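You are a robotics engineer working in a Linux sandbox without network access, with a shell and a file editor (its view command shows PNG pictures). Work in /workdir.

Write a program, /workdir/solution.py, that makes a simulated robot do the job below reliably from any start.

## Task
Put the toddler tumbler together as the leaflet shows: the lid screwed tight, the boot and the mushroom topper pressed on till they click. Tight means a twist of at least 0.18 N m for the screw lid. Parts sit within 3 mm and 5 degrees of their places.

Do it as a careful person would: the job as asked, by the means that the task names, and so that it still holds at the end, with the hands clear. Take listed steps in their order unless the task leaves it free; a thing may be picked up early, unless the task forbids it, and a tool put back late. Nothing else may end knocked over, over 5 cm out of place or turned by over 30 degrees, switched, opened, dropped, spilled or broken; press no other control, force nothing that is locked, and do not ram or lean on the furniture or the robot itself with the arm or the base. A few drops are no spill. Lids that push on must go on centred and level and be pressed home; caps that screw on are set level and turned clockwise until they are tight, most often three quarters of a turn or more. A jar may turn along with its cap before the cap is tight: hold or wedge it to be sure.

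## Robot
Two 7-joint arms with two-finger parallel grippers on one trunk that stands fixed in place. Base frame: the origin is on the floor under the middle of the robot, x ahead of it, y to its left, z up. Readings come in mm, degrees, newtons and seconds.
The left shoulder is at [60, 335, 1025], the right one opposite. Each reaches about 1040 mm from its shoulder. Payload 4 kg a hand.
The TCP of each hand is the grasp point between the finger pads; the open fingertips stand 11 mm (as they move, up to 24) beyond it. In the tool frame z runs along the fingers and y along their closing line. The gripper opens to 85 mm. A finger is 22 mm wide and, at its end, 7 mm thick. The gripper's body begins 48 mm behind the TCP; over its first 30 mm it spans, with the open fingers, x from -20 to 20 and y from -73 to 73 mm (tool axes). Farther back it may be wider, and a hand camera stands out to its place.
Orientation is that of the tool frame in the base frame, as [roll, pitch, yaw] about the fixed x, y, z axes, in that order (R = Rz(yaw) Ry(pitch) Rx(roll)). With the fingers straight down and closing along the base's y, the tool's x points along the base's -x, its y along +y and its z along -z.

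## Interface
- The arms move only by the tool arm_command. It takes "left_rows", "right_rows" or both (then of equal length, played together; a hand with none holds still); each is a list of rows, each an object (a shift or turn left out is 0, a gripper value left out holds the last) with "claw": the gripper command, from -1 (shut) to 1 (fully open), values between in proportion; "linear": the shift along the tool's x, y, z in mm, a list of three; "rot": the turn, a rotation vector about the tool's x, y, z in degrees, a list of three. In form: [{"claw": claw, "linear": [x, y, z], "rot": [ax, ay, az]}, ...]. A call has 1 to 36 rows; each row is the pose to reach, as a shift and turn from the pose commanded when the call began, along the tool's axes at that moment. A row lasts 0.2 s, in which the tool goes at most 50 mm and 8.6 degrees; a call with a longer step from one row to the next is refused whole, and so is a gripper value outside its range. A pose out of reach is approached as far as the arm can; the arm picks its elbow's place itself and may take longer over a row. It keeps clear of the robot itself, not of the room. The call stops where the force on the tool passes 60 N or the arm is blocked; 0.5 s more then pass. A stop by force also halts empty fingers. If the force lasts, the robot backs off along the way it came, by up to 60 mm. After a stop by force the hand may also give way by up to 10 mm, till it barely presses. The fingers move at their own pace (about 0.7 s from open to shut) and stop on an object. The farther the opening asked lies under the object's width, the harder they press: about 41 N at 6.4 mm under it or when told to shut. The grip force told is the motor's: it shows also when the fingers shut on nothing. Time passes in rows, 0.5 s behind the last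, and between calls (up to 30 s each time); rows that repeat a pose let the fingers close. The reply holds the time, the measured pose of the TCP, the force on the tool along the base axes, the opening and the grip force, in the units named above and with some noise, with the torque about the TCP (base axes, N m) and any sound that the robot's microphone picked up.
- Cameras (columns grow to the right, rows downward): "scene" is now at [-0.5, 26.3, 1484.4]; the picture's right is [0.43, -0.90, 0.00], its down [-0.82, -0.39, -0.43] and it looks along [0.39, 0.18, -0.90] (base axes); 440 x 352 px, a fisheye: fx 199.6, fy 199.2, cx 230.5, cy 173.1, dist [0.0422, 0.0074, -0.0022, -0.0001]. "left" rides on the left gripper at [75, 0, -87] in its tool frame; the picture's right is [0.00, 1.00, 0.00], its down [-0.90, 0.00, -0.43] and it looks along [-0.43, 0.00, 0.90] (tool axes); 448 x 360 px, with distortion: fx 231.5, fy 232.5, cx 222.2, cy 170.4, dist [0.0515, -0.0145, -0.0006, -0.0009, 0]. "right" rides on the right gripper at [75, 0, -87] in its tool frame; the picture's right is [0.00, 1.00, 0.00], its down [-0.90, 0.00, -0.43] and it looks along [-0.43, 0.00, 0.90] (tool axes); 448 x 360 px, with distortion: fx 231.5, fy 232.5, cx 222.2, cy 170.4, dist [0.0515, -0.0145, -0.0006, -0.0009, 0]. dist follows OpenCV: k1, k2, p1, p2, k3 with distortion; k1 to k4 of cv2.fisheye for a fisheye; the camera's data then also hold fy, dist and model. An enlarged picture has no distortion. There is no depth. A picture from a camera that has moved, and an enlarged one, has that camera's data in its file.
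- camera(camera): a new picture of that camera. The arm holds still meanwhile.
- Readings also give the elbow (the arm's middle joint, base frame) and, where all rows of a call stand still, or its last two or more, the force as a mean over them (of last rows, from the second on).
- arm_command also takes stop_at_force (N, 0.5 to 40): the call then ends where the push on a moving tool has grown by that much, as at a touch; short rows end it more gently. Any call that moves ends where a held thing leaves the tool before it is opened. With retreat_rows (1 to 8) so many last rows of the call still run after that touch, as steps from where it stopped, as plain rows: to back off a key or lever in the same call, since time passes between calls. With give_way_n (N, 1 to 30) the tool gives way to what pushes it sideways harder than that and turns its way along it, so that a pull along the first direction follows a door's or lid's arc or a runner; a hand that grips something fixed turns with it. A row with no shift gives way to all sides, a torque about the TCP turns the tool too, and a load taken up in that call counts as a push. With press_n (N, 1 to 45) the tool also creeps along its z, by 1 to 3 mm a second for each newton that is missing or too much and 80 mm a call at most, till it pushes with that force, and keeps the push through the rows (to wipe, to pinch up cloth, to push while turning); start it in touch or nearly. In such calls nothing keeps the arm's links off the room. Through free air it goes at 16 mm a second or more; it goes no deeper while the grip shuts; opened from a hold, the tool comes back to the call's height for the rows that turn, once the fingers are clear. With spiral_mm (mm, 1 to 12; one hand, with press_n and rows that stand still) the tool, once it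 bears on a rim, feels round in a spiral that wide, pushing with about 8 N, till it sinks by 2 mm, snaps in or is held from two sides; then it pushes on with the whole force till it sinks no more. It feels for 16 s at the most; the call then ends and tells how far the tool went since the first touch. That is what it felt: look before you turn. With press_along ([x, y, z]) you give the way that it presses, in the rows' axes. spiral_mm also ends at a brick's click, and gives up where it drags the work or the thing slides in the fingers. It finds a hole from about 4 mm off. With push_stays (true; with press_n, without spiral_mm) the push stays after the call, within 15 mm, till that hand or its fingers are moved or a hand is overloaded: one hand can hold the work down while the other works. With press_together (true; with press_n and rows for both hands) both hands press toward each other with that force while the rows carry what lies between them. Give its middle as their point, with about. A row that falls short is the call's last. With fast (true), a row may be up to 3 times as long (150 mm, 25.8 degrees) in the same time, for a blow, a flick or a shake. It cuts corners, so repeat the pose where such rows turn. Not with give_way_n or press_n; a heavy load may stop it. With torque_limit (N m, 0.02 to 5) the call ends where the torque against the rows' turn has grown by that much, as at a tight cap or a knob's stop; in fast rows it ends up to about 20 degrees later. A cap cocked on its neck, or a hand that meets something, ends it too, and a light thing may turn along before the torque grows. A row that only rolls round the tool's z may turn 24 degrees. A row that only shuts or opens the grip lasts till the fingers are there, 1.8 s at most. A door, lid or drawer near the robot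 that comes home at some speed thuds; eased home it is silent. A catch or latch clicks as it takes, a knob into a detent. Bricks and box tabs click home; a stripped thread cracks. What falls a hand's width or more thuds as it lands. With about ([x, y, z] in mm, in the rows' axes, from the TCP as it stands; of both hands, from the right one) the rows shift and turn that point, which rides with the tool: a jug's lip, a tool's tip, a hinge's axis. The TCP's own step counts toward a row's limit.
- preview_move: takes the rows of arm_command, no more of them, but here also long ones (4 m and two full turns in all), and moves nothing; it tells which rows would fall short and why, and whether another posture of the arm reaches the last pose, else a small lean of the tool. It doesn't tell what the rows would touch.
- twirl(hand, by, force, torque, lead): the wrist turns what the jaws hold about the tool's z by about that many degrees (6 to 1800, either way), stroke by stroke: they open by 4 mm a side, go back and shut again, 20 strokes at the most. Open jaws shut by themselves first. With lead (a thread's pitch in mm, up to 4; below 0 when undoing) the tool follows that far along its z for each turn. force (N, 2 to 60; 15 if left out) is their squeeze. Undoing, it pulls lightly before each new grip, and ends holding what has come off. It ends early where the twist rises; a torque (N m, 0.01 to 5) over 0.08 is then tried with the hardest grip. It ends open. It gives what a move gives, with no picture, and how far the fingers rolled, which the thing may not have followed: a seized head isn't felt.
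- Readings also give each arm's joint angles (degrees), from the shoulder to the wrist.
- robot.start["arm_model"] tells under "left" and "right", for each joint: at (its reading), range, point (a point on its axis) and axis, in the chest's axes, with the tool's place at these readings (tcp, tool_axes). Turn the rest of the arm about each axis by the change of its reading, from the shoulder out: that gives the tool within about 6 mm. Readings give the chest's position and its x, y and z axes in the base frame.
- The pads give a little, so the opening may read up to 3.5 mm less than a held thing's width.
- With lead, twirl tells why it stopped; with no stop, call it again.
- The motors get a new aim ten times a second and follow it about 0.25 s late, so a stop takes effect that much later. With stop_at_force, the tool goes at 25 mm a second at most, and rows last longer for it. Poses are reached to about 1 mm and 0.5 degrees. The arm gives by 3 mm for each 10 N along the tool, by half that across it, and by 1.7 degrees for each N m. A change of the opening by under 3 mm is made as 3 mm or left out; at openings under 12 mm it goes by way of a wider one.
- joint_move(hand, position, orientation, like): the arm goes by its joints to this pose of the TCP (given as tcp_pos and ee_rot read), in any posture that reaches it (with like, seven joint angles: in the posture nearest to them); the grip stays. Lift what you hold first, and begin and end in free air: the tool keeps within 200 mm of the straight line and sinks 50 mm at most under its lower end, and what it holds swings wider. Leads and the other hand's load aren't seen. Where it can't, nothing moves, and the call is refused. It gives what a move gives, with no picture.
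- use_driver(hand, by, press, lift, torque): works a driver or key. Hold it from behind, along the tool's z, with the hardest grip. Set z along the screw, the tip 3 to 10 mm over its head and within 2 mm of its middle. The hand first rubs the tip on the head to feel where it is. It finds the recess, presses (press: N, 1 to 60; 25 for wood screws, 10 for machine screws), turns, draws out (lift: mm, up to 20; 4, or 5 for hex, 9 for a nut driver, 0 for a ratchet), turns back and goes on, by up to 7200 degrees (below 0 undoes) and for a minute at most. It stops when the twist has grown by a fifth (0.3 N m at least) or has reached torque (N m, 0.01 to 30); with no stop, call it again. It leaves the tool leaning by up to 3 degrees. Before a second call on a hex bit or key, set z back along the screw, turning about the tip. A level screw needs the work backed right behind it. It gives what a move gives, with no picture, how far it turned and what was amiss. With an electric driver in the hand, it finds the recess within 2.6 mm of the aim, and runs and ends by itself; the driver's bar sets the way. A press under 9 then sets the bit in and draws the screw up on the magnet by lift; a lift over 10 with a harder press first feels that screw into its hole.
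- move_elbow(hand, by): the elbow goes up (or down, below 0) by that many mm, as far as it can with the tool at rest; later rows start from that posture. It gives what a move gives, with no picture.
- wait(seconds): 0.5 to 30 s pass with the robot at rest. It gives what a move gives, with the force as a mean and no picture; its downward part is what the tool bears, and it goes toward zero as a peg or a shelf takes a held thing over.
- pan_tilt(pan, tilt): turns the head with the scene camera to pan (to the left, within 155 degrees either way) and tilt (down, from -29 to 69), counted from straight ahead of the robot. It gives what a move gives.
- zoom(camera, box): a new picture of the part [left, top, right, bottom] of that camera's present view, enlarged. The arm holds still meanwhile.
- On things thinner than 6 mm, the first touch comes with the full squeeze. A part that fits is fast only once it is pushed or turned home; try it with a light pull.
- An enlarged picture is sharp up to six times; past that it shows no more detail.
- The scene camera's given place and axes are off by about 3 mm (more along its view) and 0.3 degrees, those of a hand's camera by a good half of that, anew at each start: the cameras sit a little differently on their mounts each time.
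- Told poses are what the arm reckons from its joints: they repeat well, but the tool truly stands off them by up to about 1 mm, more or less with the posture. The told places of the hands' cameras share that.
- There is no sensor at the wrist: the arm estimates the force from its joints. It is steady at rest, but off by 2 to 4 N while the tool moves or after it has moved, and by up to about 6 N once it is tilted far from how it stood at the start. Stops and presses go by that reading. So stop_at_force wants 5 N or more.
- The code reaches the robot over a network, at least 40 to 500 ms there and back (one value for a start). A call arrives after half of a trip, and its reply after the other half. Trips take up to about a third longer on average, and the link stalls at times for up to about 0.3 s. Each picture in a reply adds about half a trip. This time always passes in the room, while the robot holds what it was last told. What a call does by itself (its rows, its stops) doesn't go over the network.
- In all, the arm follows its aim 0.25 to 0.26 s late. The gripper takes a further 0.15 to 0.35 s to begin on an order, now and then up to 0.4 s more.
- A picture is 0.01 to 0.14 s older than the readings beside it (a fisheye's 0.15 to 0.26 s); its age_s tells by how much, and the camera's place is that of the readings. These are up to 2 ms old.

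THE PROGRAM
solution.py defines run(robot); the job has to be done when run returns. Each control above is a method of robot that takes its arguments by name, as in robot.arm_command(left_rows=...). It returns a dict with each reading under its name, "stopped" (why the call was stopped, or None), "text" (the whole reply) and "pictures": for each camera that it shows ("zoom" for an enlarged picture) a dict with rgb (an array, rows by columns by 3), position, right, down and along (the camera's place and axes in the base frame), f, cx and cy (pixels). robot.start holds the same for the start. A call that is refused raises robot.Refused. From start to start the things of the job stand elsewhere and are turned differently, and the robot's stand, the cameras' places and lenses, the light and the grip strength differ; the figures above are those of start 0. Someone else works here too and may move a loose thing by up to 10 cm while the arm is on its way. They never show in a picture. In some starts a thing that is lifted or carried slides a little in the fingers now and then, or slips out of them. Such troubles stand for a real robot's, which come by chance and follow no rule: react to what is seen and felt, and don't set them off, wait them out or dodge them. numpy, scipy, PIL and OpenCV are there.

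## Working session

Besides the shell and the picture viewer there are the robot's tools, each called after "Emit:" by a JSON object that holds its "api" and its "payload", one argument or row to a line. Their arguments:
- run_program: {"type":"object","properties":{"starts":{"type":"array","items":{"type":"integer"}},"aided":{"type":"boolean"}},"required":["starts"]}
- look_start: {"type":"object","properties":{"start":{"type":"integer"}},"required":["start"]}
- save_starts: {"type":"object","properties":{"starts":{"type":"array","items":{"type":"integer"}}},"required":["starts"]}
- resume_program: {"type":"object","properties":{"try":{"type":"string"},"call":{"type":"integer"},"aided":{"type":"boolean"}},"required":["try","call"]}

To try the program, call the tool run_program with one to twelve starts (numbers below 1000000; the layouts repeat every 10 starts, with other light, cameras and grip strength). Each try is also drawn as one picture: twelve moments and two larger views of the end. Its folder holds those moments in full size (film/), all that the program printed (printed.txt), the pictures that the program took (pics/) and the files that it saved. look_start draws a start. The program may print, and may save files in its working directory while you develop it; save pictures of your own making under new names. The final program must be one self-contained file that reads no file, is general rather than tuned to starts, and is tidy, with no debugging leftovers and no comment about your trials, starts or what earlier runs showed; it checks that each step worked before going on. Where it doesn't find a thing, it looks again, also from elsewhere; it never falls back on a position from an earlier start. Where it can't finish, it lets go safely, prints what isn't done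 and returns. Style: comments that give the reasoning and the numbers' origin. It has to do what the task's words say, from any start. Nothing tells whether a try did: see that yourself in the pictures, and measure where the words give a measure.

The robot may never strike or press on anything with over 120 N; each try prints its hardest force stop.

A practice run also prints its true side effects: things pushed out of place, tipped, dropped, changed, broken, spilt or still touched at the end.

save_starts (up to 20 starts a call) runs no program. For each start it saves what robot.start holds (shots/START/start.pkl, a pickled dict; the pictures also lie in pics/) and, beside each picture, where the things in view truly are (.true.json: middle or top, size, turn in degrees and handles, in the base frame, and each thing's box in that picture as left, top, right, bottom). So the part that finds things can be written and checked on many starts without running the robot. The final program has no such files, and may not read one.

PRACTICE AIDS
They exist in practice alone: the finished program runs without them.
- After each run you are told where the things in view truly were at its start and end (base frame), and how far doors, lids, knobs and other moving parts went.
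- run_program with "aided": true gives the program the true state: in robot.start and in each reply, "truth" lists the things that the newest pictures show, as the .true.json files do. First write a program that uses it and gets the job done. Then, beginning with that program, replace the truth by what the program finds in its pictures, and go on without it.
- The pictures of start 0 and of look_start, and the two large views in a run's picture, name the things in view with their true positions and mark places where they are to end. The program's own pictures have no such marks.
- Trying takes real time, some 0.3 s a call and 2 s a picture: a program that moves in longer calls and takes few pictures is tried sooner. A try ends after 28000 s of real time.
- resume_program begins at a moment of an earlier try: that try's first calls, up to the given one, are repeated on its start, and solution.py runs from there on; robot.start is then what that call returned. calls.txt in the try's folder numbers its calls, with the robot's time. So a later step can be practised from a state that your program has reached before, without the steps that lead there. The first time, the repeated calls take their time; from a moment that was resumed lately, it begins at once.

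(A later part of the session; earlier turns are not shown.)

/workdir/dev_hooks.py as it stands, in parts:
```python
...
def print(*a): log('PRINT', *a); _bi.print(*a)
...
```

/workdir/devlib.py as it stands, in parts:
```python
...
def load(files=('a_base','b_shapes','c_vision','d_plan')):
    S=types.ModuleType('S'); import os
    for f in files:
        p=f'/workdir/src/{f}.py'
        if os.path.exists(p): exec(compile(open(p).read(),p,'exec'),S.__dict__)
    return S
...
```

```bash
cd /workdir && cat src/g_job.py dev_hooks.py
```

```text
# ----------------------------------------------------------------------------------- the job

GAP = 12.0  # a part is lined up this far over the mouth of its mate
APPROACH = 30.0  # and arrives this much higher still
IN_HAND = (2.5, 0.7, 2.5, 1.5, 4, 1.5)  # a load shifts along the pads and turns between them
TIGHT = 0.4  # twice the twist asked for, as the wrist's estimate is off by up to 0.2 N m


class Job(Handler):
    def __init__(self, robot):
        super().__init__(robot)
        self.done = []
        self.watcher = None  # the hand whose camera is trained on the cup

    def seat(self, name):
        """Where a part rests when it has just been put on, before it is pressed or screwed."""
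        base = self.things["boot"][:2, 3]
        return shift(*base, TABLE + SEAT[name] + LID_LOOSE * (name == "lid"))

    def mouth(self, name):
        mate, height = MATE[name]
        return apply(self.things[mate], height * Z)

    def rise(self, name):
        return self.mouth(name)[2] + GAP + APPROACH - self.seat(name)[2, 3]

    def seats(self, name):
        """Goals for a part on the cup. The ring's handles must leave a way to hold the tumbler."""
        goals = [(0, self.seat(name) @ turn(Z, yaw)) for yaw in range(0, 360, 20)]
        if name != "ring":
            return goals
        holders = self.holders()
        costs = [self.cheapest(self.holds(holders, T, (0,))) for _, T in goals[:9]]
        return [(cost - min(costs), T) for cost, (_, T) in zip(2 * costs, goals) if cost < np.inf]

    # Lining a part up.

    def watch(self, hand, point, across, bodies):
        """Train a hand's camera on a point, to see some bodies there and along a direction."""
        options, balls = [], self.arm_balls(OTHER[hand])
        balls = balls[0][balls[1] > 0], balls[1][balls[1] > 0]
        for eye, tool in self.viewpoints(hand, point, (200, 270), (15, 30, 45)):
            sight = Sight(eye, 2 * norm(eye[:3, 3] - point), (100, 80), (200, 160), self.tool, balls)
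            shown = [len(outline(sight, body, bodies)[0]) for body in bodies if body.doubt]
            cost = 3 * (unit(eye[:2, 2]) @ across) ** 2 + norm(eye[:3, 3] - point) / 200 - eye[2, 2]
            options.append((cost, shown, tool))
        most = np.max([shown for _, shown, _ in options], axis=0) + 1 if options else 1
        self.go([(cost + 3 * (1 - min(shown / most)), hand, [tool]) for cost, shown, tool in options],
                "look at the cup")
        self.watcher = hand

    def measure(self, hand, good):
        """Fit a load and its mate in pictures from both hands, till their offset is sure."""
        name, held = self.loads[hand]
        mate, mouth, other = MATE[name][0], self.mouth(name), OTHER[hand]
        points = np.vstack([apply(self.tool[hand] @ held, SHAPES[name].skin),
                            apply(self.things[mate], SHAPES[mate].skin)])
        foot = (self.tool[hand] @ held)[2, 3]
        region = surround(points[(points[:, 2] > mouth[2] - 45) & (points[:, 2] < foot + 55)], 10)
        views = [self.view(hand, region, doubt=0.5)]
        if self.watcher == other:
            views.append(self.view(other, region, doubt=1.5))
        while True:
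            lean = 1.0 * (mate == "straw")
            load = Body(SHAPES[name], held, IN_HAND, hand)
            seat = Body(SHAPES[mate], self.things[mate], (3, 3, 0.5, lean, lean, 0))
            bodies = [load, seat] + self.bodies([name, mate])
            fit(views, bodies)
            offset = load.errors(views[0], mouth) - seat.errors(views[0], mouth)
            directions, doubts, _ = np.linalg.svd(offset[:2])
            if len(views) == 4 or len(views) > 1 and doubts[0] < good:
                break
            self.watch(other, (mouth + (self.tool[hand] @ held)[:3, 3]) / 2, directions[:, 0], bodies)
            views.append(self.view(other, region, doubt=1.5))
        if not load.shows():
            raise Setback(f"the {name} has shifted in the fingers")
        if not seat.shows():
            raise Setback(f"the {mate} isn't where it was")
        self.loads[hand] = Load(name, load.pose)
        if mate != "straw":
            self.shift_cup((seat.pose - self.things[mate])[:3, 3])
        self.things[mate] = seat.pose

    def upright(self, hand, height):
        """The tool pose that holds a load upright, on its mate's axis, at a height."""
        name, held = self.loads[hand]
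        now = self.tool[hand] @ held
        return shift(*self.mouth(name)[:2], height) @ swing(now[:3, 2], Z) @ pose(now[:3, :3]) @ inv(held)

    def line_up(self, hand):
        name = self.loads[hand].name
        for round_ in range(5):
            self.measure(hand, 0.35 if round_ else 1.0)
            tool = self.upright(hand, self.mouth(name)[2] + GAP)
            held = self.loads[hand].pose
            miss = inv(self.tool[hand] @ held) @ tool @ held
            self.settle(hand, tool)
            if norm(miss[:2, 3]) < 1.0 and abs(miss[2, 3]) < 3 and norm(rotvec(miss)) < 2:
                return
        raise Setback(f"the {name} won't line up")

    def inspect(self, name, T):
        """Measure a part that should be about at pose T on the cup, from where the hands are."""
        points = apply(T, SHAPES[name].skin)
        body = Body(SHAPES[name], T, (2, 2, 2, 2, 2, 4 * (name == "ring")))
        fit([self.view(hand, surround(points[points[:, 2] > points[:, 2].max() - 90], 12), doubt=0.7)
             for hand in HANDS], [body] + self.bodies([name]))
        return body.pose if body.shows() else None

    def sits(self, name, T):
        miss = inv(self.seat(name)) @ T
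        return norm(miss[:2, 3]) < 5 and -2.5 - LID_LOOSE < miss[2, 3] < 4.5 and angle(T[:3, 2], Z) < 6

    def insert(self, name):
        hand = self.holding(name)
        self.park(OTHER[hand])
        self.watcher = None
        self.carry(hand, self.seats(name), self.rise(name))
        self.clicked = False
        for _ in range(3):
            self.line_up(hand)
            above = self.tool[hand]
            if self.lower(hand, self.upright(hand, self.seat(name)[2, 3])) < 4:
                break
            self.move(hand, above, 8)
        else:
            raise Setback(f"the {name} doesn't go on")
        self.release(hand)
        T = self.inspect(name, self.things[name])
        if T is None:
            del self.things[name]
            raise Setback(f"the {name} didn't stay on")
        self.things[name] = T
        if not self.sits(name, T):
            self.perched.add(name)
            raise Setback(f"the {name} sits askew")
        self.seated.append(name)

    # Making it fast.

    def overhead(self, hands, height, opening, turns=(0,)):
        """Runs for an upright hand that comes down the cup's axis, and turns there."""
        balls, options = hand_balls(opening), []
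        for yaw in range(0, 360, 15):
            tool = shift(*self.things["boot"][:2, 3], height) @ turn(Z, yaw) @ DOWN
            run = [shift(z=45) @ tool] + [tool @ turn(Z, by) for by in turns]
            for hand in hands:
                room = self.run_room(run, balls, self.seated, OTHER[hand])
                if room > 0:
                    options.append((crowding(room), hand, run))
        return options

    def recentre(self, hand, name):
        """Measure a seated part with one hand's camera; gives how far it is from where it was."""
        points = apply(self.things[name], SHAPES[name].skin)
        view = self.view(hand, surround(points[points[:, 2] > points[:, 2].max() - 80], 15))
        body = Body(SHAPES[name], self.things[name], (3, 3, 0.3, 0, 0, 0))
        fit([view], [body] + self.bodies([name]))
        if not body.shows():
            raise Setback(f"the {name} isn't where it was")
        self.shift_cup((body.pose - self.things[name])[:3, 3])

    def press(self, name):
        """Press a part home with the fingertips, straight down, till it clicks."""
        if self.clicked:
            return
        # The tips stand on the tumbler's rim (radius 20 to 24), or shut on the topper's crown.
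        opening, top = (37.0, 136.0) if name == "tumbler" else (0.0, 27.0)
        height = TABLE + SEAT[name] + top + fingertip(opening)
        for hand in HANDS:
            self.park(hand)
        hand, run = self.go(self.overhead(HANDS, height, opening), f"press the {name}")
        self.recentre(hand, name)
        tool = pose(run[1][:3, :3], (*apply(self.things[name], top * Z)[:2], height))
        with self.visit(hand, opening):
            self.settle(hand, shift(z=8) @ tool)
            self.lower(hand, tool)
            for force in (20, 30, 38, 45):
                self.rows(hand, [{}] * 8, press_n=force)
                if self.clicked:
                    return
        raise Setback(f"the {name} didn't click")

    def holders(self):
        """What it costs each hand to hold the tumbler, for the other one has to reach the lid."""
        tool = shift(*self.things["boot"][:2, 3], TABLE + SEAT["lid"] + 30) @ DOWN
        return {hand: self.cheapest([(0, OTHER[hand], [shift(z=55) @ tool @ turn(Z, yaw)])
                                     for yaw in (-90, 0, 90)]) for hand in HANDS}

    def holds(self, holders, ring, skews=(-15, 0, 15)):
        """Runs for a hand that takes the tumbler from the side, between the ring's handles."""
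        things, self.things = self.things, {**self.things, "ring": ring}
        options, balls = [], hand_balls(70)
        for side, skew, (height, dip) in product((90, -90), skews, ((50, 15), (65, 8), (80, 0), (80, 12))):
            frame = shift(*ring[:2, 3], TABLE + height) @ turn(Z, heading(ring[:, 0]) + side + skew)
            tool = pinch(0, 58, 12, frame @ turn(Y, 90 - dip)).frame
            run = [tool @ shift(z=-BACK), tool]
            room = self.run_room(run, balls, ("tumbler", "boot", "lid"))
            # Its camera has to stay under the hand that turns the lid.
            crown = apply(tool, (80, 0, -94))[2] - TABLE
            if room > 3:
                options += [(cost + crowding(room) + max(crown - 140, 0) / 25, hand, run)
                            for hand, cost in holders.items()]
        self.things = things
        return options

    def screw(self):
        """One hand holds the tumbler while the other turns the lid, in strokes, till it is tight."""
        for hand in HANDS:
            self.park(hand)
        holder, run = self.go(self.holds(self.holders(), self.things["ring"]), "hold the tumbler")
        grip = inv(self.seat("tumbler")) @ run[1]
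        self.recentre(holder, "tumbler")
        with self.visit(holder, 70):
            if self.move(holder, self.seat("tumbler") @ grip, 4, stop_at_force=9):
                raise Setback("the holding hand met something")
            self.grip(holder, 0)
            if abs(self.opening[holder] - 58) > 4:
                raise Setback("the tumbler isn't held")
            self.booked[holder] = []
            stroke, tool = 90, pinch(0, 57, 7, self.things["lid"] @ shift(z=12)).frame
            hand, run = self.go(self.overhead([OTHER[holder]], tool[2, 3] - LID_LOOSE / 2, 68, (0, stroke)),
                                "turn the lid")
            self.recentre(hand, "lid")
            with self.visit(hand, 68):
                self.turn_lid(hand, pose(run[1][:3, :3], (*self.things["lid"][:2, 3], tool[2, 3])), stroke)

    def turn_lid(self, hand, tool, stroke):
        for _ in range(16):
            self.move(hand, tool, 10, 22)
            self.settle(hand, tool)
            # Asked 3 mm under the lid's width, the pads slip at a twist that does no harm.
            self.grip(hand, 54)
            begin, rest = self.tool[hand], self.twist[hand]
            self.move(hand, begin @ shift(z=PITCH * stroke / 360) @ turn(Z, stroke), 10, 10, torque_limit=0.6)
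            twist = self.twist[hand] - rest
            down = shift(z=-PITCH * rotvec(inv(begin) @ self.tool[hand])[2] / 360)
            self.grip(hand, 68)
            if twist > TIGHT:
                self.things["lid"] = self.seat("lid") @ shift(z=-LID_LOOSE)
                return
            tool, self.things["lid"] = down @ tool, down @ self.things["lid"]
        raise Setback("the lid doesn't get tight")

    # The whole.

    def install(self, name):
        if name in ("boot", "tumbler") and (
                self.holding("boot") or self.site_cost("boot", self.things["boot"][None, :3, 3])[0] > 1.5):
            self.relocate("boot")
        if name == "boot":
            self.seated.append(name)
            return
        if not self.holding(name) and not self.fetch(name, self.seats(name), self.rise(name)):
            self.relocate(name)
            raise Setback(f"the {name} had to be laid down afresh")
        self.insert(name)

    def step(self, name):
        if name not in self.seated:
            wanted = (FIXTURES + PARTS) if name == "boot" else (name, "boot")
            self.survey(wanted)
            for part in (name, "boot"):
                if part not in self.things and not self.holding(part):
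                    raise Setback(f"the {part} can't be found")
            self.install(name)
        if name == "lid":
            self.screw()
        elif name in ("tumbler", "topper"):
            self.press(name)
        self.done.append(name)

    def prepare(self):
        # Till the survey, the tallest thing might stand anywhere: so straight up first.
        for hand in HANDS:
            self.park(hand)
        self.call("pan_tilt", pan=0, tilt=48)
        self.lens["scene"] = self.call("camera", camera="scene")["pictures"]["scene"]
        for hand in HANDS:
            self.calibrate(hand)

    def run(self):
        self.prepare()
        setbacks = 0
        while len(self.done) < len(PARTS) and setbacks < 4:
            try:
                for hand in HANDS:
                    if hand not in self.loads:
                        self.park(hand)
                self.step(PARTS[len(self.done)])
            except Setback as setback:
                setbacks += 1
                print("Setback:", setback)
        for hand in HANDS:
            self.park(hand)
        print("done:", self.done)


def run(robot):
    Job(robot).run()


# ============================================================ development hooks (not shipped)
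import time as _t, traceback as _tb, builtins as _bi, pickle as _pk, os as _os
np.set_printoptions(precision=2, suppress=True, linewidth=200)
_LOG = open('log.txt', 'w', buffering=1)
def log(*a): _LOG.write(' '.join(map(str, a)) + '\n')
def print(*a): log('PRINT', *a); _bi.print(*a)
_NAMES = {"silicone boot": "boot", "toddler tumbler": "tumbler", "handle ring": "ring", "screw lid": "lid",
         "drinking straw": "straw", "mushroom topper": "topper", "straw holder": "holder", "wooden stand": "stand", "leaflet": "leaflet"}
_S = {'n': 0, 'time': 0, 'truth': {}, 'pic': 0, 'depth': 0, 'fits': None, 'job': None}
def _mid(name, T): return apply(T, (0, 0, -34) if name == 'ring' else SHAPES[name].middle)
def _tr(name):
    t = _S['truth'].get(name)
    return '' if not t else f"TRUE {t['centre']} tilt {t['tilt']} yaw {t['yaw']}"
_call = Rig.call
def call(self, control, **a):
    _S['n'] += 1; _S['job'] = self
    orig = getattr(self.robot, control)
    class R:
        Refused = self.robot.Refused
    box = {}
    def wrapped(**kw):
        box['r'] = orig(**kw); return box['r']
    robot, self.robot = self.robot, R
    setattr(R, control, staticmethod(wrapped))
    try:
        return _call(self, control, **a)
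    finally:
        self.robot = robot
        r = box.get('r') or {}
        for t in r.get('truth') or []:
            n = _NAMES.get(t['name'])
            if n:
                o = _S['truth'].get(n)
                if o and norm(np.subtract(o['centre'], t['centre'])) > 6 and n not in [l.name for l in self.loads.values()] and n not in self.seated:
                    log('      !! moved', n, o['centre'], '->', t['centre'], t['tilt'])
                _S['truth'][n] = t
        if 'left_tcp_pos' in r:
            _S['time'] = r['time_s']
            h = a.get('hand') or ('left' if 'left_rows' in a else 'right')
            ex = [x for x in r['text'].split('\n') if x.startswith(('heard', 'left the', 'went'))]
            opts = {k: v for k, v in a.items() if k not in ('left_rows', 'right_rows', 'hand', 'position', 'orientation', 'like')}
            rows = a.get(h + '_rows')
            what = '' if rows is None else f"claw{(rows[0]['claw']+1)*42.5:.0f}" if 'claw' in rows[0] else f"x{len(rows)}"
            log(f"      #{_S['n']} {r['time_s']} {control[:5]} {h[0]} {what} {opts or ''} p{r[h+'_tcp_pos']} F{r[h+'_contact_force']} T{r[h+'_ft_torque'][2]}/{r[OTHER[h]+'_ft_torque'][2]} op{r[h+'_opening']}/{r[h+'_grip_force']}", (r['stopped'] or '')[:110], *ex)
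Rig.call = call
_fit = fit
def fit(views, bodies):
    start = [b.pose for b in bodies]
    _fit(views, bodies)
    _S['fits'] = (views, bodies, start)
def _draw(tag):
    views, bodies, start = _S['fits']
    ims = []
    for view in views:
        im = view.rgb.copy()
        for b in bodies:
            if b.doubt is None: continue
            pts, n, c = outline(view, b, bodies)
            if len(pts) < 4: continue
            uv = view.project(apply(b.place(view), pts)); miss, sc = find_edges(view, uv, n, c, 0, 2.5)
            for p, m, s in zip(uv, miss, sc):
                cv2.circle(im, tuple(p.round().astype(int).tolist()), 1, (0, 255, 0) if s > .15 and abs(m) < 1.5 else (255, 0, 255), -1)
        ims.append(cv2.resize(im, (448, 360)))
    _S['pic'] += 1
    cv2.imwrite(f"v{_S['pic']:03d}_{tag}.jpg", np.hstack(ims)[:, :, ::-1])
    with open(f"v{_S['pic']:03d}_{tag}.pkl", 'wb') as f:
        nm = {id(s): n for n, s in SHAPES.items()}
        _pk.dump(([(v.rgb, v.camera, v.f, v.centre, v.frames, v.balls, v.doubt) for v in views],
                  [(nm.get(id(b.shape)), p, b.doubt, b.carrier) for b, p in zip(bodies, start)], dict(_S['truth'])), f)
    for b, p in zip(bodies, start):
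        if b.doubt is not None:
            n = nm.get(id(b.shape)); P = b.place(views[0])
            if n in _NAMES.values():
                log(f"    v{_S['pic']} {n} mid {_mid(n, P)} tilt {angle(P[:3,2], Z):.1f} moved {apply(b.pose, b.shape.middle) - apply(p, b.shape.middle)} rot {rotvec(b.pose @ inv(p))} seen {np.array(b.seen).round(2).tolist()}", _tr(n))
def _wrap(cls, name, after=None):
    f = getattr(cls, name, None)
    if f is None: return
    def g(self, *a, **k):
        t0 = _t.process_time(); _S['fits'] = None
        log(' ' * _S['depth'] + f">{name}", *[x for x in a if isinstance(x, (str, int, float))], f"t={_S['time']} #{_S['n']}")
        _S['depth'] += 1; r = None
        try:
            r = f(self, *a, **k); return r
        finally:
            _S['depth'] -= 1
            if after: after(self, r, *a)
            if _t.process_time() - t0 > 3: log(' ' * _S['depth'] + f"<{name} cpu {_t.process_time() - t0:.1f}")
    setattr(cls, name, g)
def _pic(tag): return lambda self, r, *a: _S['fits'] and _draw(tag)
def _after_survey(self, r, *a):
    log('   ', ' | '.join(f"{n} {_mid(n, T).round().astype(int).tolist()}" + (f" e{(_mid(n, T) - _S['truth'][n]['centre']).round().astype(int).tolist()}" if n in _S['truth'] and n != 'leaflet' else '') for n, T in self.things.items()), np.round(self.edges))
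def _after_plan(self, r, name, *a):
    if r:
        G = inv(self.things[name]) @ r[2][1]
        log('    plan', r[0], 'tool z', r[2][1][:3, 2], 'in part: z', G[:3, 2], 'x', G[:3, 0], 'at', G[:3, 3], 'lift', (r[2][2] - r[2][1])[2, 3].round(), 'open', r[3], 'q', r[4].round())
    else: log('    NO PLAN')
for _n in ('step', 'fetch', 'take', 'carry', 'insert', 'press', 'screw', 'relocate', 'put_down', 'release', 'lower', 'watch', 'straighten', 'recover'): _wrap(Job, _n)
for _n in ('measure', 'inspect', 'recentre', 'look_closely'): _wrap(Job, _n, _pic(_n))
_wrap(Job, 'survey', _after_survey); _wrap(Job, 'plan', _after_plan)
_run = run
def run(robot):
    t0 = _t.time()
    try: _run(robot)
    except Exception: log(_tb.format_exc()); _bi.print('CRASH', _tb.format_exc()[-400:])
    log('real', round(_t.time() - t0), 'cpu', round(_t.process_time()), 'sim', _S['time'], 'calls', _S['n'])
```

```bash
cd /workdir; ls runs/016_start5 | head -50; grep -n "" runs/016_start5/log.txt | tail -30 | cut -c1-220; cat runs/016_start5/printed.txt; cat fake.py
```

```text
calls.txt
film
film.png
log.txt
pics
printed.txt
solution.py
v001_look_closely.jpg
v001_look_closely.pkl
v002_measure.jpg
v002_measure.pkl
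v003_measure.jpg
v003_measure.pkl
v004_inspect.jpg
v004_inspect.pkl
v005_recentre.jpg
v005_recentre.pkl
v006_look_closely.jpg
v006_look_closely.pkl
v007_measure.jpg
v007_measure.pkl
v008_measure.jpg
v008_measure.pkl
v009_inspect.jpg
v009_inspect.pkl
v010_look_closely.jpg
v010_look_closely.pkl
v011_measure.jpg
v011_measure.pkl
v012_measure.jpg
v012_measure.pkl
v013_inspect.jpg
v013_inspect.pkl
176:      #140 229.2 arm_c l claw75  p[592.8, -49.1, 891.5] F[-2.2, -1.1, 0.7] T0.33/-0.05 op74.5/0.1 
177:      #141 230.8 arm_c l x5  p[583.9, -23.6, 962.7] F[-3.2, -0.2, -1.9] T0.13/-0.04 op74.5/0.0 
178:  >inspect lid t=230.8 #141
179:    v13 lid mid [594.3  -52.13 887.79] tilt 0.1 moved [-0.23  0.68  0.49] rot [ 0.14 -0.   -0.  ] seen [[455.46, 0.92], [379.1, 0.98]] TRUE [593.0, -52.0, 887.0] tilt 0 yaw 100.0
180: >screw t=230.8 #143
181:      #144 234.0 joint l   p[536.2, 325.4, 1010.2] F[0.0, 0.0, 0.6] T0.0/0.0 op74.5/0.1 
182:      #145 236.9 joint l   p[329.6, 480.4, 1079.6] F[-0.2, -1.0, 2.8] T-0.1/0.01 op74.5/0.1 
183:      #146 240.2 joint r   p[501.3, -394.8, 966.7] F[-1.6, 0.2, -0.9] T-0.01/-0.07 op38.1/0.1 
184:      #147 243.6 joint r   p[329.9, -480.1, 1079.3] F[0.2, -1.3, 0.5] T0.09/-0.06 op38.1/0.0 
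185:      #148 247.8 joint r   p[614.3, -115.8, 1075.5] F[-2.6, -0.1, 1.6] T-0.45/0.02 op38.1/0.0 
186:<step cpu 5.0
187:PRINT Setback: joint_move was refused: it found no way there; nothing moved
188:      #150 251.8 joint r   p[329.6, -479.6, 1080.0] F[-1.6, 2.0, -0.6] T-0.04/0.14 op38.1/0.1 
189:>step lid t=251.8 #150
190: >screw t=251.8 #150
191:      #151 256.0 joint r   p[614.8, -137.5, 1083.3] F[-2.0, 0.2, -0.6] T-0.33/0.13 op38.1/0.0 
192:PRINT Setback: joint_move was refused: it found no way there; nothing moved
193:      #153 260.1 joint r   p[329.6, -479.7, 1079.7] F[0.5, 0.7, -0.8] T0.15/0.11 op38.1/0.0 
194:>step lid t=260.1 #153
195: >screw t=260.1 #153
196:      #154 264.3 joint r   p[613.5, -134.3, 1083.0] F[-1.7, -2.6, -0.1] T-0.19/0.2 op38.1/0.1 
197:PRINT Setback: joint_move was refused: it found no way there; nothing moved
198:      #156 268.4 joint r   p[330.2, -480.0, 1080.2] F[-0.3, 0.7, 1.2] T0.03/0.22 op38.1/0.0 
199:>step lid t=268.4 #156
200: >screw t=268.4 #156
201:      #157 272.6 joint r   p[609.0, -132.5, 1079.9] F[-1.9, 0.1, 0.3] T-0.34/0.23 op38.1/0.1 
202:PRINT Setback: joint_move was refused: it found no way there; nothing moved
203:      #159 276.6 joint r   p[329.7, -480.6, 1079.8] F[-0.2, 2.1, -0.3] T0.1/0.23 op38.1/0.0 
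204:PRINT done: ['boot', 'tumbler', 'ring']
205:real 334 cpu 20 sim 276.6 calls 159
Setback: joint_move was refused: it found no way there; nothing moved
Setback: joint_move was refused: it found no way there; nothing moved
Setback: joint_move was refused: it found no way there; nothing moved
Setback: joint_move was refused: it found no way there; nothing moved
done: ['boot', 'tumbler', 'ring']
"""kinematic stand-in: true poses, no pictures"""
from devlib import *
import time, traceback
S=load(('a_base','b_shapes','c_vision','d_plan','e_rig','f_handle','g_job'))
class Robot:
    class Refused(Exception): pass
    def __init__(s,start): s.start=start
class Fake(S.Job):
    def __init__(s,start,things,verbose=False):
        super().__init__(Robot(start)); s.true=things; s.notes=[]; s.legs=0; s.verbose=verbose; s.minroom=99
        for h in S.HANDS: s.tool[h]=s.arms[h].forward(s.joints[h])[2][0]
    def call(s,control,**a):
        if control=='joint_move':
            h=a['hand']; s.joints[h]=np.array(a['like']); s.legs+=1
            s.tool[h]=S.pose(S.Rotation.from_euler('xyz',a['orientation'],degrees=True).as_matrix(),a['position'])
        if control=='arm_command':
            h='left' if 'left_rows' in a else 'right'; T0=s.tool[h]
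            for r in a[h+'_rows']:
                if 'claw' in r:
                    w=(r['claw']+1)*42.5
                    s.opening[h]=max(w,s.opening[h]-S.SPARE if w<1 and s.opening[h]!=70 else 0,58 if w<1 and s.opening[h]==70 else 0)
                if 'linear' in r:
                    T=T0@S.shift(*r['linear'])@S.turn(r['rot'],1); q,m=s.arms[h].follow(s.joints[h],T,4); s.joints[h]=q[0]; s.tool[h]=T
                    if m[0]>3 or s.arms[h].margin(q)[0]<1: s.notes.append(f'LIMIT {m[0]:.0f} {s.arms[h].margin(q)[0]:.0f}')
            if 'press_n' in a: s.clicked=True
        return {'stopped':None,'pictures':{'scene':None}}
    def calibrate(s,h): pass
    def survey(s,w):
        if not s.things: s.things=dict(s.true)
    def look_closely(s,h,n): return True
    def recentre(s,h,n): pass
    def inspect(s,n,T): return s.seat(n)@S.turn(S.Z,S.heading(T[:,0]))
    def turn_lid(s,h,tool,stroke): s.things['lid']=s.seat('lid')@S.shift(z=-6)
    def straighten(s): pass
    def measure(s,hand,good):
        if s.watcher is None:
            name,held=s.loads[hand]; mate=S.MATE[name][0]
            b=[S.Body(S.SHAPES[name],held,(1,),hand),S.Body(S.SHAPES[mate],s.things[mate],(1,))]+s.bodies([name,mate])
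            s.watch(S.OTHER[hand],(s.mouth(name)+(s.tool[hand]@held)[:3,3])/2,S.unit((s.tool[hand]@S.shift(0,1))[:2,3]-s.tool[hand][:2,3])@[[0,1],[-1,0]],b)
    def plan(s,name,goals,rise):
        t=time.time(); r=super().plan(name,goals,rise)
        if r:
            G=S.inv(s.things[name])@r[2][1]
            room=s.run_room(r[2],S.hand_balls(r[3]),(name,'table'))
            s.notes.append(f"{name[:4]} {r[0][0]} {S.angle(G[:3,2],-S.Z)*(1 if G[2,0]>0 else -1):.0f}"+(f" x{G[0,3]:.0f}" if name=='ring' else '')+f" r{room:.0f} o{r[3]-r[1]:.0f} {time.time()-t:.0f}s")
        else: s.notes.append(name+' NOPLAN')
        return r
def tru(d,F):
    T=truth(S,d); out={}
    for n,P in F.items():   # true places, rests as found
        out[n]=P.copy()
    bias=(F['boot']-T['boot'])[:2,3]
    return {n:S.shift(*-bias)@P for n,P in out.items()}
if __name__=='__main__':
    F=pickle.load(open('data/found.pkl','rb'))
    for st in map(int,sys.argv[1:]):
        d=data(st); j=Fake(d['start'],tru(d,F[st])); j.edges=(491 if st%10 in(2,4) else 452,-730,480 if st%10==4 else 570); t=time.time()
        try: j.run()
        except Exception: traceback.print_exc()
        print(st,' | '.join(j.notes),'legs',j.legs,'cup',j.things['boot'][:2,3].round(),round(time.time()-t),flush=True)
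```

```bash
cd /workdir && ls; cat devlib.py; ls shots shots/5 shots/5/pics data; grep -n "refus" -i runs/016_start5/calls.txt | head; tail -12 runs/016_start5/calls.txt | cut -c1-330
```

```text
__pycache__
build.sh
data
dev_collect.py
dev_hooks.py
devlib.py
e1.py
e2.py
e3.py
e4.py
e5.py
e6.py
e7.py
e8.py
e9.py
fake.py
geo.py
kin0.py
lay.py
lib0.py
meas.py
mk.sh
mont.py
pics
runs
shape_fit.py
shots
solution.py
src
start0
t2.py
t3.py
t4.py
t5.py
t6.py
t7.py
t8.py
import pickle,glob,numpy as np,cv2,types,sys
def load(files=('a_base','b_shapes','c_vision','d_plan')):
    S=types.ModuleType('S'); import os
    for f in files:
        p=f'/workdir/src/{f}.py'
        if os.path.exists(p): exec(compile(open(p).read(),p,'exec'),S.__dict__)
    return S
NAMES = {"silicone boot": "boot", "toddler tumbler": "tumbler", "handle ring": "ring", "screw lid": "lid",
         "drinking straw": "straw", "mushroom topper": "topper", "straw holder": "holder", "wooden stand": "stand", "leaflet": "leaflet"}
def true_pose(S,t):
    n = NAMES[t["name"]]; c = np.array(t["centre"], float)
    if n == "ring": return S.shift(*c) @ S.turn(S.Z, t["yaw"]) @ S.turn(S.X, t["tilt"]) @ S.shift(z=34)
    if n == "tumbler" and t["tilt"] > 45: return S.shift(*c) @ S.turn(S.Z, t["yaw"]) @ S.turn(S.Y, 90) @ S.shift(z=-68)
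    if n == "leaflet": return S.shift(c[0], c[1], 740) @ S.turn(S.Z, t["yaw"] + 90) @ S.shift(x=-96)
    return S.shift(c[0], c[1], c[2] - t["size"][2] / 2) @ S.turn(S.Z, t["yaw"])
STARTS=[0,1,2,3,4,5,6,7,8,9,13,14,18]
def data(s): return pickle.load(open(f'/workdir/data/{s}.pkl','rb'))
def truth(S,d): return {NAMES[n]:true_pose(S,t) for n,t in d['truth'].items() if n in NAMES}
def mont(ims,cols,path):
    H=max(i.shape[0] for i in ims); W=max(i.shape[1] for i in ims)
    M=np.zeros((H*((len(ims)+cols-1)//cols),W*cols,3),np.uint8)
    for k,i in enumerate(ims):
        r,c=divmod(k,cols); M[r*H:r*H+i.shape[0],c*W:c*W+i.shape[1]]=i if i.ndim==3 else i[...,None]
    cv2.imwrite(path,M[:,:,::-1])
np.set_printoptions(precision=2,suppress=True,linewidth=170)
data:
0.pkl
1.pkl
13.pkl
14.pkl
18.pkl
2.pkl
3.pkl
4.pkl
5.pkl
6.pkl
7.pkl
8.pkl
9.pkl
found.pkl

shots:
0
1
10
11
12
13
14
15
16
17
18
19
2
3
4
5
6
7
8
9

shots/5:
pics
start.pkl

shots/5/pics:
000_left.json
000_left.png
000_left.true.json
000_right.json
000_right.png
000_right.true.json
000_scene.json
000_scene.png
000_scene.true.json
144 234.0 s joint_move
145 236.9 s joint_move
146 240.2 s joint_move
147 243.6 s joint_move
148 247.8 s joint_move
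149 251.8 s joint_move
150 256.0 s joint_move
151 260.1 s joint_move
152 264.3 s joint_move
153 268.4 s joint_move
154 272.6 s joint_move
155 276.6 s joint_move
```

```bash
cd /workdir && sed -n 30,80p runs/016_start5/log.txt | cut -c1-170
```

```text
      #30 46.7 arm_c l x2  p[717.0, 317.1, 810.2] F[-2.6, -0.1, 1.6] T0.14/0.11 op76.3/0.1 
      #31 49.5 arm_c l x11 {'stop_at_force': 9} p[712.1, 300.2, 773.6] F[-1.1, 1.1, 0.9] T0.37/0.11 op76.3/0.2 
      #32 51.4 arm_c l claw0  p[712.3, 300.2, 774.0] F[-1.7, 0.6, 3.3] T0.39/0.12 op57.7/47.9 
      #33 52.8 arm_c l x4  p[712.2, 300.3, 818.3] F[-2.6, 0.3, -1.8] T0.17/0.11 op57.7/48.6 
 >insert tumbler t=52.8 #33
  >carry left 64.99999996206964 t=52.8 #33
      #34 55.3 joint l   p[667.3, 275.9, 862.5] F[-1.5, 0.8, -2.5] T-0.19/0.08 op57.7/48.3 
      #35 58.0 joint l   p[696.7, 181.4, 892.1] F[-1.6, 1.9, -3.7] T-0.37/0.13 op57.7/48.4 
      #36 60.9 joint l   p[587.6, -49.3, 891.7] F[-0.7, 2.6, -4.1] T-0.55/0.13 op57.7/48.3 
  >measure left 1.0 t=60.9 #36
   >watch right t=60.9 #37
      #38 65.6 joint r   p[716.8, -492.6, 1089.6] F[-0.7, -0.7, 1.1] T-0.1/-0.65 op85.0/0.0 
      #39 69.7 joint r   p[572.1, -168.0, 910.2] F[0.4, -0.1, -0.1] T0.0/-0.65 op85.0/0.1 
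    v2 tumbler mid [592.75 -49.94 877.09] tilt 0.6 moved [0.32 0.27 0.22] rot [-0.17  0.31 -0.03] seen [[205.17, 0.91], [193.28, 0.62]] TRUE [591.0, -50.0, 877.0] tilt 0 
    v2 boot mid [594.68 -50.78 754.07] tilt 0.0 moved [ 1.44 -0.59  0.32] rot [-0. -0. -0.] seen [[94.74, 1.0], [210.65, 0.99]] TRUE [593.0, -51.0, 754.0] tilt 0 yaw -89.
      #41 71.8 arm_c l x6 {'stop_at_force': 10} p[589.5, -50.3, 862.2] F[-3.7, 1.1, -2.9] T-0.1/0.08 op57.7/48.4 
      #42 72.6 arm_c l x1 {'stop_at_force': 10} p[589.8, -49.8, 862.0] F[-3.4, 1.7, -4.3] T-0.16/0.08 op57.7/47.9 
      #43 73.6 arm_c l x1 {'stop_at_force': 10} p[589.6, -50.4, 862.7] F[-2.4, 2.8, -4.5] T-0.3/0.08 op57.7/48.3 
      #44 74.4 arm_c l x1 {'stop_at_force': 10} p[588.5, -50.3, 862.7] F[-1.9, 3.0, -4.2] T-0.25/0.09 op57.7/48.5 
  >measure left 0.35 t=74.4 #44
    v3 tumbler mid [593.85 -50.91 847.94] tilt 0.3 moved [0.15 0.04 0.14] rot [-0.14 -0.08  0.07] seen [[198.86, 0.9], [193.59, 0.73]] TRUE [592.0, -51.0, 848.0] tilt 0 y
    v3 boot mid [594.62 -50.74 754.28] tilt 0.0 moved [-0.06  0.04  0.21] rot [-0.  0. -0.] seen [[68.77, 1.0], [143.08, 0.99]] TRUE [593.0, -51.0, 754.0] tilt 0 yaw -89.
      #47 75.6 arm_c l x1 {'stop_at_force': 10} p[590.1, -50.2, 863.0] F[-2.0, 1.3, -4.3] T-0.18/0.08 op57.7/48.8 
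      #48 76.5 arm_c l x1 {'stop_at_force': 10} p[588.7, -49.5, 862.8] F[-2.1, 1.8, -5.0] T-0.18/0.08 op57.7/48.5 
      #49 77.3 arm_c l x1 {'stop_at_force': 10} p[590.1, -50.0, 862.3] F[-4.0, 2.0, -4.7] T-0.15/0.07 op57.7/48.5 
      #50 78.0 arm_c l x1 {'stop_at_force': 10} p[589.0, -50.7, 862.8] F[-3.2, 3.3, -5.8] T-0.44/0.09 op57.7/48.4 
  >lower left t=78.0 #50
      #51 82.8 arm_c l x20 {'stop_at_force': 7} p[588.7, -50.2, 828.2] F[-2.6, 0.7, -1.2] T-0.08/0.08 op57.7/48.5 stopped in row 20 (left hand): the force on the tool cha
  >release left t=82.8 #51
      #52 84.2 arm_c l claw76  p[588.7, -50.2, 828.1] F[-3.0, 1.0, -1.4] T-0.09/0.08 op75.6/0.1 
      #53 85.8 arm_c l x5  p[521.7, -37.9, 860.3] F[-1.8, 2.6, -5.7] T-0.48/-0.04 op75.6/0.0 
  >inspect tumbler t=85.8 #53
    v4 tumbler mid [593.07 -50.84 813.3 ] tilt 0.1 moved [-0.96  0.07 -0.14] rot [ 0.14  0.06 -0.  ] seen [[299.01, 0.93], [328.66, 0.73]] TRUE [592.0, -51.0, 813.0] tilt
 >press tumbler t=85.8 #55
      #56 87.3 joint l   p[522.4, -36.9, 889.3] F[-2.7, 1.4, -4.5] T-0.25/-0.02 op75.6/0.1 
      #57 90.7 joint l   p[509.4, 354.7, 1212.0] F[-1.4, 2.1, -5.2] T-0.53/-0.08 op75.6/0.1 
      #58 94.1 joint l   p[330.1, 479.8, 1080.3] F[-2.1, 0.9, 3.0] T0.29/-0.1 op75.6/0.0 
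      #59 97.4 joint r   p[473.7, -404.1, 1132.8] F[1.4, 0.3, 0.6] T-0.1/0.25 op85.0/0.0 
      #60 100.9 joint r   p[329.9, -479.9, 1080.0] F[0.5, 0.4, 0.6] T0.07/0.26 op85.0/0.0 
      #61 104.1 joint r   p[594.8, -50.4, 948.8] F[-1.2, 1.6, -1.2] T-0.09/0.28 op85.0/0.1 
  >recentre right tumbler t=104.1 #61
    v5 tumbler mid [592.89 -50.96 813.31] tilt 0.1 moved [-0.18 -0.13  0.01] rot [-0. -0.  0.] seen [[377.93, 0.87]] TRUE [592.0, -51.0, 813.0] tilt 0 yaw 170.0
      #63 105.9 arm_c r claw37  p[595.0, -50.9, 949.2] F[-1.2, 1.6, -1.2] T-0.09/0.28 op37.4/0.0 
      #64 108.0 arm_c r x8 {'stop_at_force': 10} p[592.9, -51.0, 911.0] F[-1.6, 0.7, 1.6] T0.16/0.29 op37.4/0.0 
      #65 108.8 arm_c r x1 {'stop_at_force': 10} p[592.8, -50.9, 910.9] F[-1.6, 0.8, 1.8] T0.16/0.27 op37.4/0.0 
      #66 109.6 arm_c r x1 {'stop_at_force': 10} p[592.8, -50.6, 912.1] F[-0.8, 0.5, 0.8] T-0.07/0.28 op37.4/0.0 
      #67 110.4 arm_c r x1 {'stop_at_force': 10} p[593.3, -51.5, 911.7] F[-0.4, 0.3, 0.8] T-0.09/0.28 op37.4/0.0 
  >lower right t=110.4 #67
      #68 112.2 arm_c r x6 {'stop_at_force': 7} p[593.3, -50.8, 904.0] F[-0.1, 0.0, 6.3] T0.04/0.28 op37.4/0.8 
      #69 115.1 arm_c r x8 {'press_n': 20} p[593.7, -50.9, 904.0] F[-5.2, -2.1, 20.7] T0.1/0.28 op35.7/3.1 
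      #70 117.3 arm_c r x8 {'press_n': 30} p[594.1, -51.1, 903.5] F[-6.0, -2.4, 29.7] T0.08/0.27 op36.0/6.3 
```

```bash
cd /workdir && grep -n "leaflet" runs/016_start5/log.txt | cut -c1-420 | tail -2; grep -n "ring mid" runs/016_start5/log.txt | tail -1 | cut -c1-220; grep -n "^14[0-9] \|^13[0-9] " runs/016_start5/calls.txt | head -3; python3 - <<'E'
import pickle
d=pickle.load(open('runs/016_start5/v013_inspect.pkl','rb'))
import numpy as np
np.set_printoptions(precision=2,suppress=True)
for b in d[1]: print(b[0], b[1][:3,3], b[1][:3,0])
E
```

```text
87:    leaflet [969, 87, 873] | stand [692, 420, 784] e[2, 0, 0] | boot [594, -51, 754] e[1, 0, 0] | ring [556, 284, 757] e[1, 1, 0] | topper [750, 53, 753] e[0, 0, 0] | straw [781, -211, 744] e[81, -22, -96] | lid [646, 61, 757] e[0, 1, 0] | holder [435, 234, 763] e[-265, 423, 0] | tumbler [593, -51, 813] e[0, 0, 1] [ 402. -723.  578.]
135:    leaflet [969, 85, 873] | stand [692, 418, 784] e[2, -2, 0] | boot [594, -51, 754] e[1, 0, 0] | topper [750, 51, 753] e[0, -2, 0] | straw [778, -212, 744] e[78, -23, -96] | lid [646, 59, 757] e[0, -1, 0] | holder [435, 232, 763] e[-265, 421, 0] | tumbler [593, -52, 812] e[0, -1, 0] | ring [594, -52, 826] e[1, 0, -1] [ 402. -721.  576.]
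128:    v9 ring mid [594.28 -51.84 825.68] tilt 0.7 moved [ 0.6  -0.53 -0.4 ] rot [-0.24 -0.44  0.28] seen [[520.99, 0.93], [353.67, 0.81]] TRUE [593.0, -52.0, 827.0] tilt 0 yaw 58.0
130:130 214.3 s zoom
131:131 214.4 s zoom
132:132 218.2 s joint_move
lid [594.54 -52.83 870.5 ] [0.94 0.34 0.  ]
leaflet [922.52  76.95 740.68] [ 0.98  0.19 -0.  ]
stand [693.85 419.08 740.  ] [ 1. -0.  0.]
boot [595.71 -51.65 740.53] [ 1. -0.  0.]
topper [752.19  52.14 740.  ] [ 1.  0. -0.]
straw [ 870.31 -237.82  744.  ] [-0.28 -0.96 -0.  ]
holder [436.87 233.32 740.  ] [0.01 1.   0.  ]
tumbler [594.02 -51.77 744.25] [ 0.17  0.99 -0.  ]
ring [595.22 -51.9  859.68] [0.52 0.85 0.  ]
```

View /workdir/runs/016_start5/film.png

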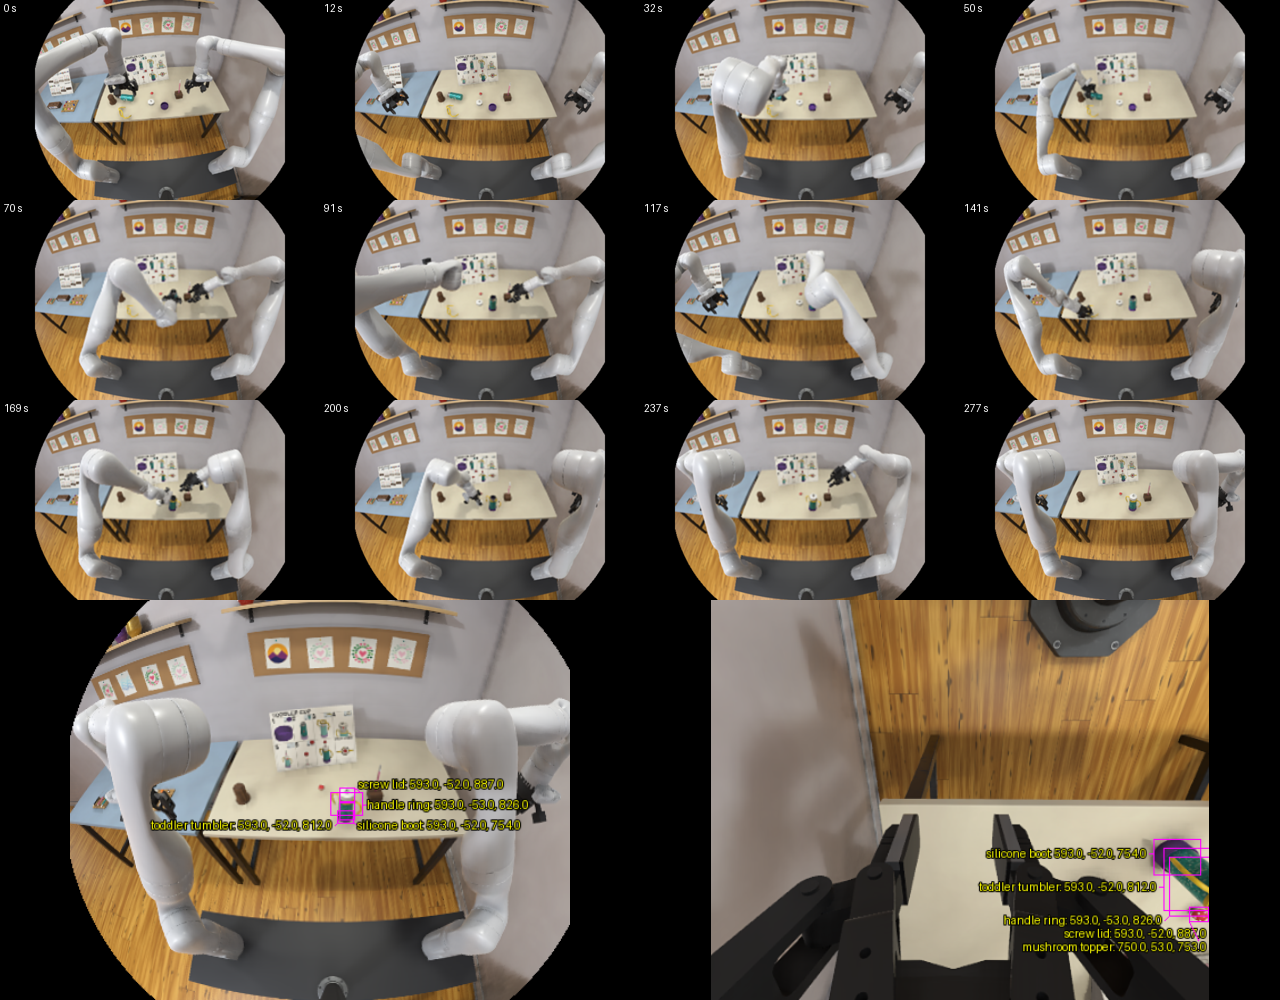

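```bash
cd /workdir && ls runs/016_start5/pics | head -24; sed -n 1,29p runs/016_start5/log.txt | cut -c1-400 | grep -v "#[0-9]* [0-9]"; cat dev_collect.py | head -40; python3 - <<'E'
import pickle
d=pickle.load(open('/workdir/data/5.pkl','rb'))
print(d.keys())
for k,v in d.items():
    print(k,type(v), list(v.keys())[:12] if isinstance(v,dict) else len(v) if hasattr(v,'__len__') else v)
E
```

```text
000_left.json
000_left.png
000_right.json
000_right.png
000_scene.json
000_scene.png
008_scene.json
008_scene.png
010_zoom.json
010_zoom.png
012_zoom.json
012_zoom.png
013_zoom.json
013_zoom.png
014_zoom.json
014_zoom.png
015_zoom.json
015_zoom.png
019_zoom.json
019_zoom.png
025_zoom.json
025_zoom.png
027_zoom.json
027_zoom.png
>step boot t=14.0 #10
 >survey t=14.0 #10
    leaflet [974, 82, 873] | stand [697, 415, 784] e[7, -5, 0] | tumbler [714, 281, 769] e[5, -5, 0] | boot [598, -56, 754] e[5, -5, 0] | ring [561, 278, 757] e[6, -5, 0] | topper [755, 48, 753] e[5, -5, 0] | straw [784, -216, 744] e[84, -27, -96] | lid [651, 55, 757] e[5, -5, 0] | holder [440, 229, 763] e[-260, 418, 0] [ 407. -732.  572.]
>step tumbler t=35.1 #21
 >survey t=35.1 #21
    leaflet [974, 82, 873] | stand [697, 414, 784] e[7, -6, 0] | tumbler [714, 281, 769] e[5, -5, 0] | boot [598, -56, 754] e[5, -5, 0] | ring [561, 278, 757] e[6, -5, 0] | topper [755, 48, 753] e[5, -5, 0] | straw [783, -216, 744] e[83, -27, -96] | lid [651, 55, 757] e[5, -5, 0] | holder [440, 229, 763] e[-260, 418, 0] [ 407. -725.  571.]
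 >fetch tumbler 64.99999996206964 t=35.1 #24
  >plan tumbler 64.99999996206964 t=35.1 #24
    plan left tool z [-0.11 -0.41 -0.91] in part: z [ 0.   -0.91 -0.42] x [-0.    0.42 -0.91] at [-0.    5.01 82.33] lift 45.0 open 76.0 q [-17.  76. -46.  25.  20.  93. 105.]
  >look_closely left tumbler t=44.5 #27
    v1 tumbler mid [702.59 278.46 808.  ] tilt 0.0 moved [-6.93  2.19 -0.  ] rot [-0. -0. -0.] seen [[361.6, 0.28]] TRUE [709.0, 286.0, 769.0] tilt 90 yaw 76.0
  >take tumbler t=44.5 #28


LOG = open('log.txt', 'w', buffering=1)
def print(*a):
    LOG.write(' '.join(map(str, a)) + '\n')


class Rig(World):
    def __init__(self, robot):
        super().__init__(robot.start)
        self.robot, self.tool = robot, {}
        self.truth = {}
        self.read(robot.start)
        self.lens = dict(robot.start["pictures"])
        self.mount = {h: inv(self.tool[h]) @ camera_pose(self.lens[h]) for h in HANDS}

    def read(self, reply):
        self.last = reply
        for h in HANDS if "left_ee_rot" in reply else ():
            rot = Rotation.from_euler("xyz", reply[h + "_ee_rot"], degrees=True).as_matrix()
            self.tool[h] = pose(rot, reply[h + "_tcp_pos"])
            self.joints[h] = np.array(reply[h + "_joint angles"])
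            self.opening[h] = reply[h + "_opening"]
        for t in reply.get("truth") or []:
            self.truth[t["name"]] = t

    def call(self, control, **arguments):
        reply = getattr(self.robot, control)(**arguments)
        self.read(reply)
        return reply

    def travel(self, hand, T, q):
        for goal in self.route(hand, q):
            start = self.joints[hand]
            n = int(np.abs(goal - start).max() / 70) + 1
            for leg in np.linspace(start, goal, n + 1)[1:]:
                P = T if np.allclose(leg, q) else self.arms[hand].forward(leg)[2][0]
                r = self.call("joint_move", hand=hand, position=P[:3, 3].tolist(), like=leg.tolist(),
                          orientation=Rotation.from_matrix(P[:3, :3]).as_euler("xyz", degrees=True).tolist())
                print("   leg", hand, r["time_s"], np.round(self.joints[hand] - leg), np.round(self.tool[hand][:3, 3] - P[:3, 3], 1), r["stopped"])
dict_keys(['tiles', 'pads', 'close', 'truth', 'start'])
tiles <class 'list'> 4
pads <class 'dict'> ['left', 'right']
close <class 'list'> 6
truth <class 'dict'> ['silicone boot', 'handle ring', 'drinking straw', 'toddler tumbler', 'screw lid', 'mushroom topper', 'straw holder', 'wooden stand', 'leaflet']
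start <class 'dict'> ['stopped', 'text', 'time_s', 'left_tcp_pos', 'left_ee_rot', 'left_contact_force', 'left_ft_torque', 'left_opening', 'left_grip_force', 'left_joint angles', 'left_elbow', 'right_tcp_pos']
```

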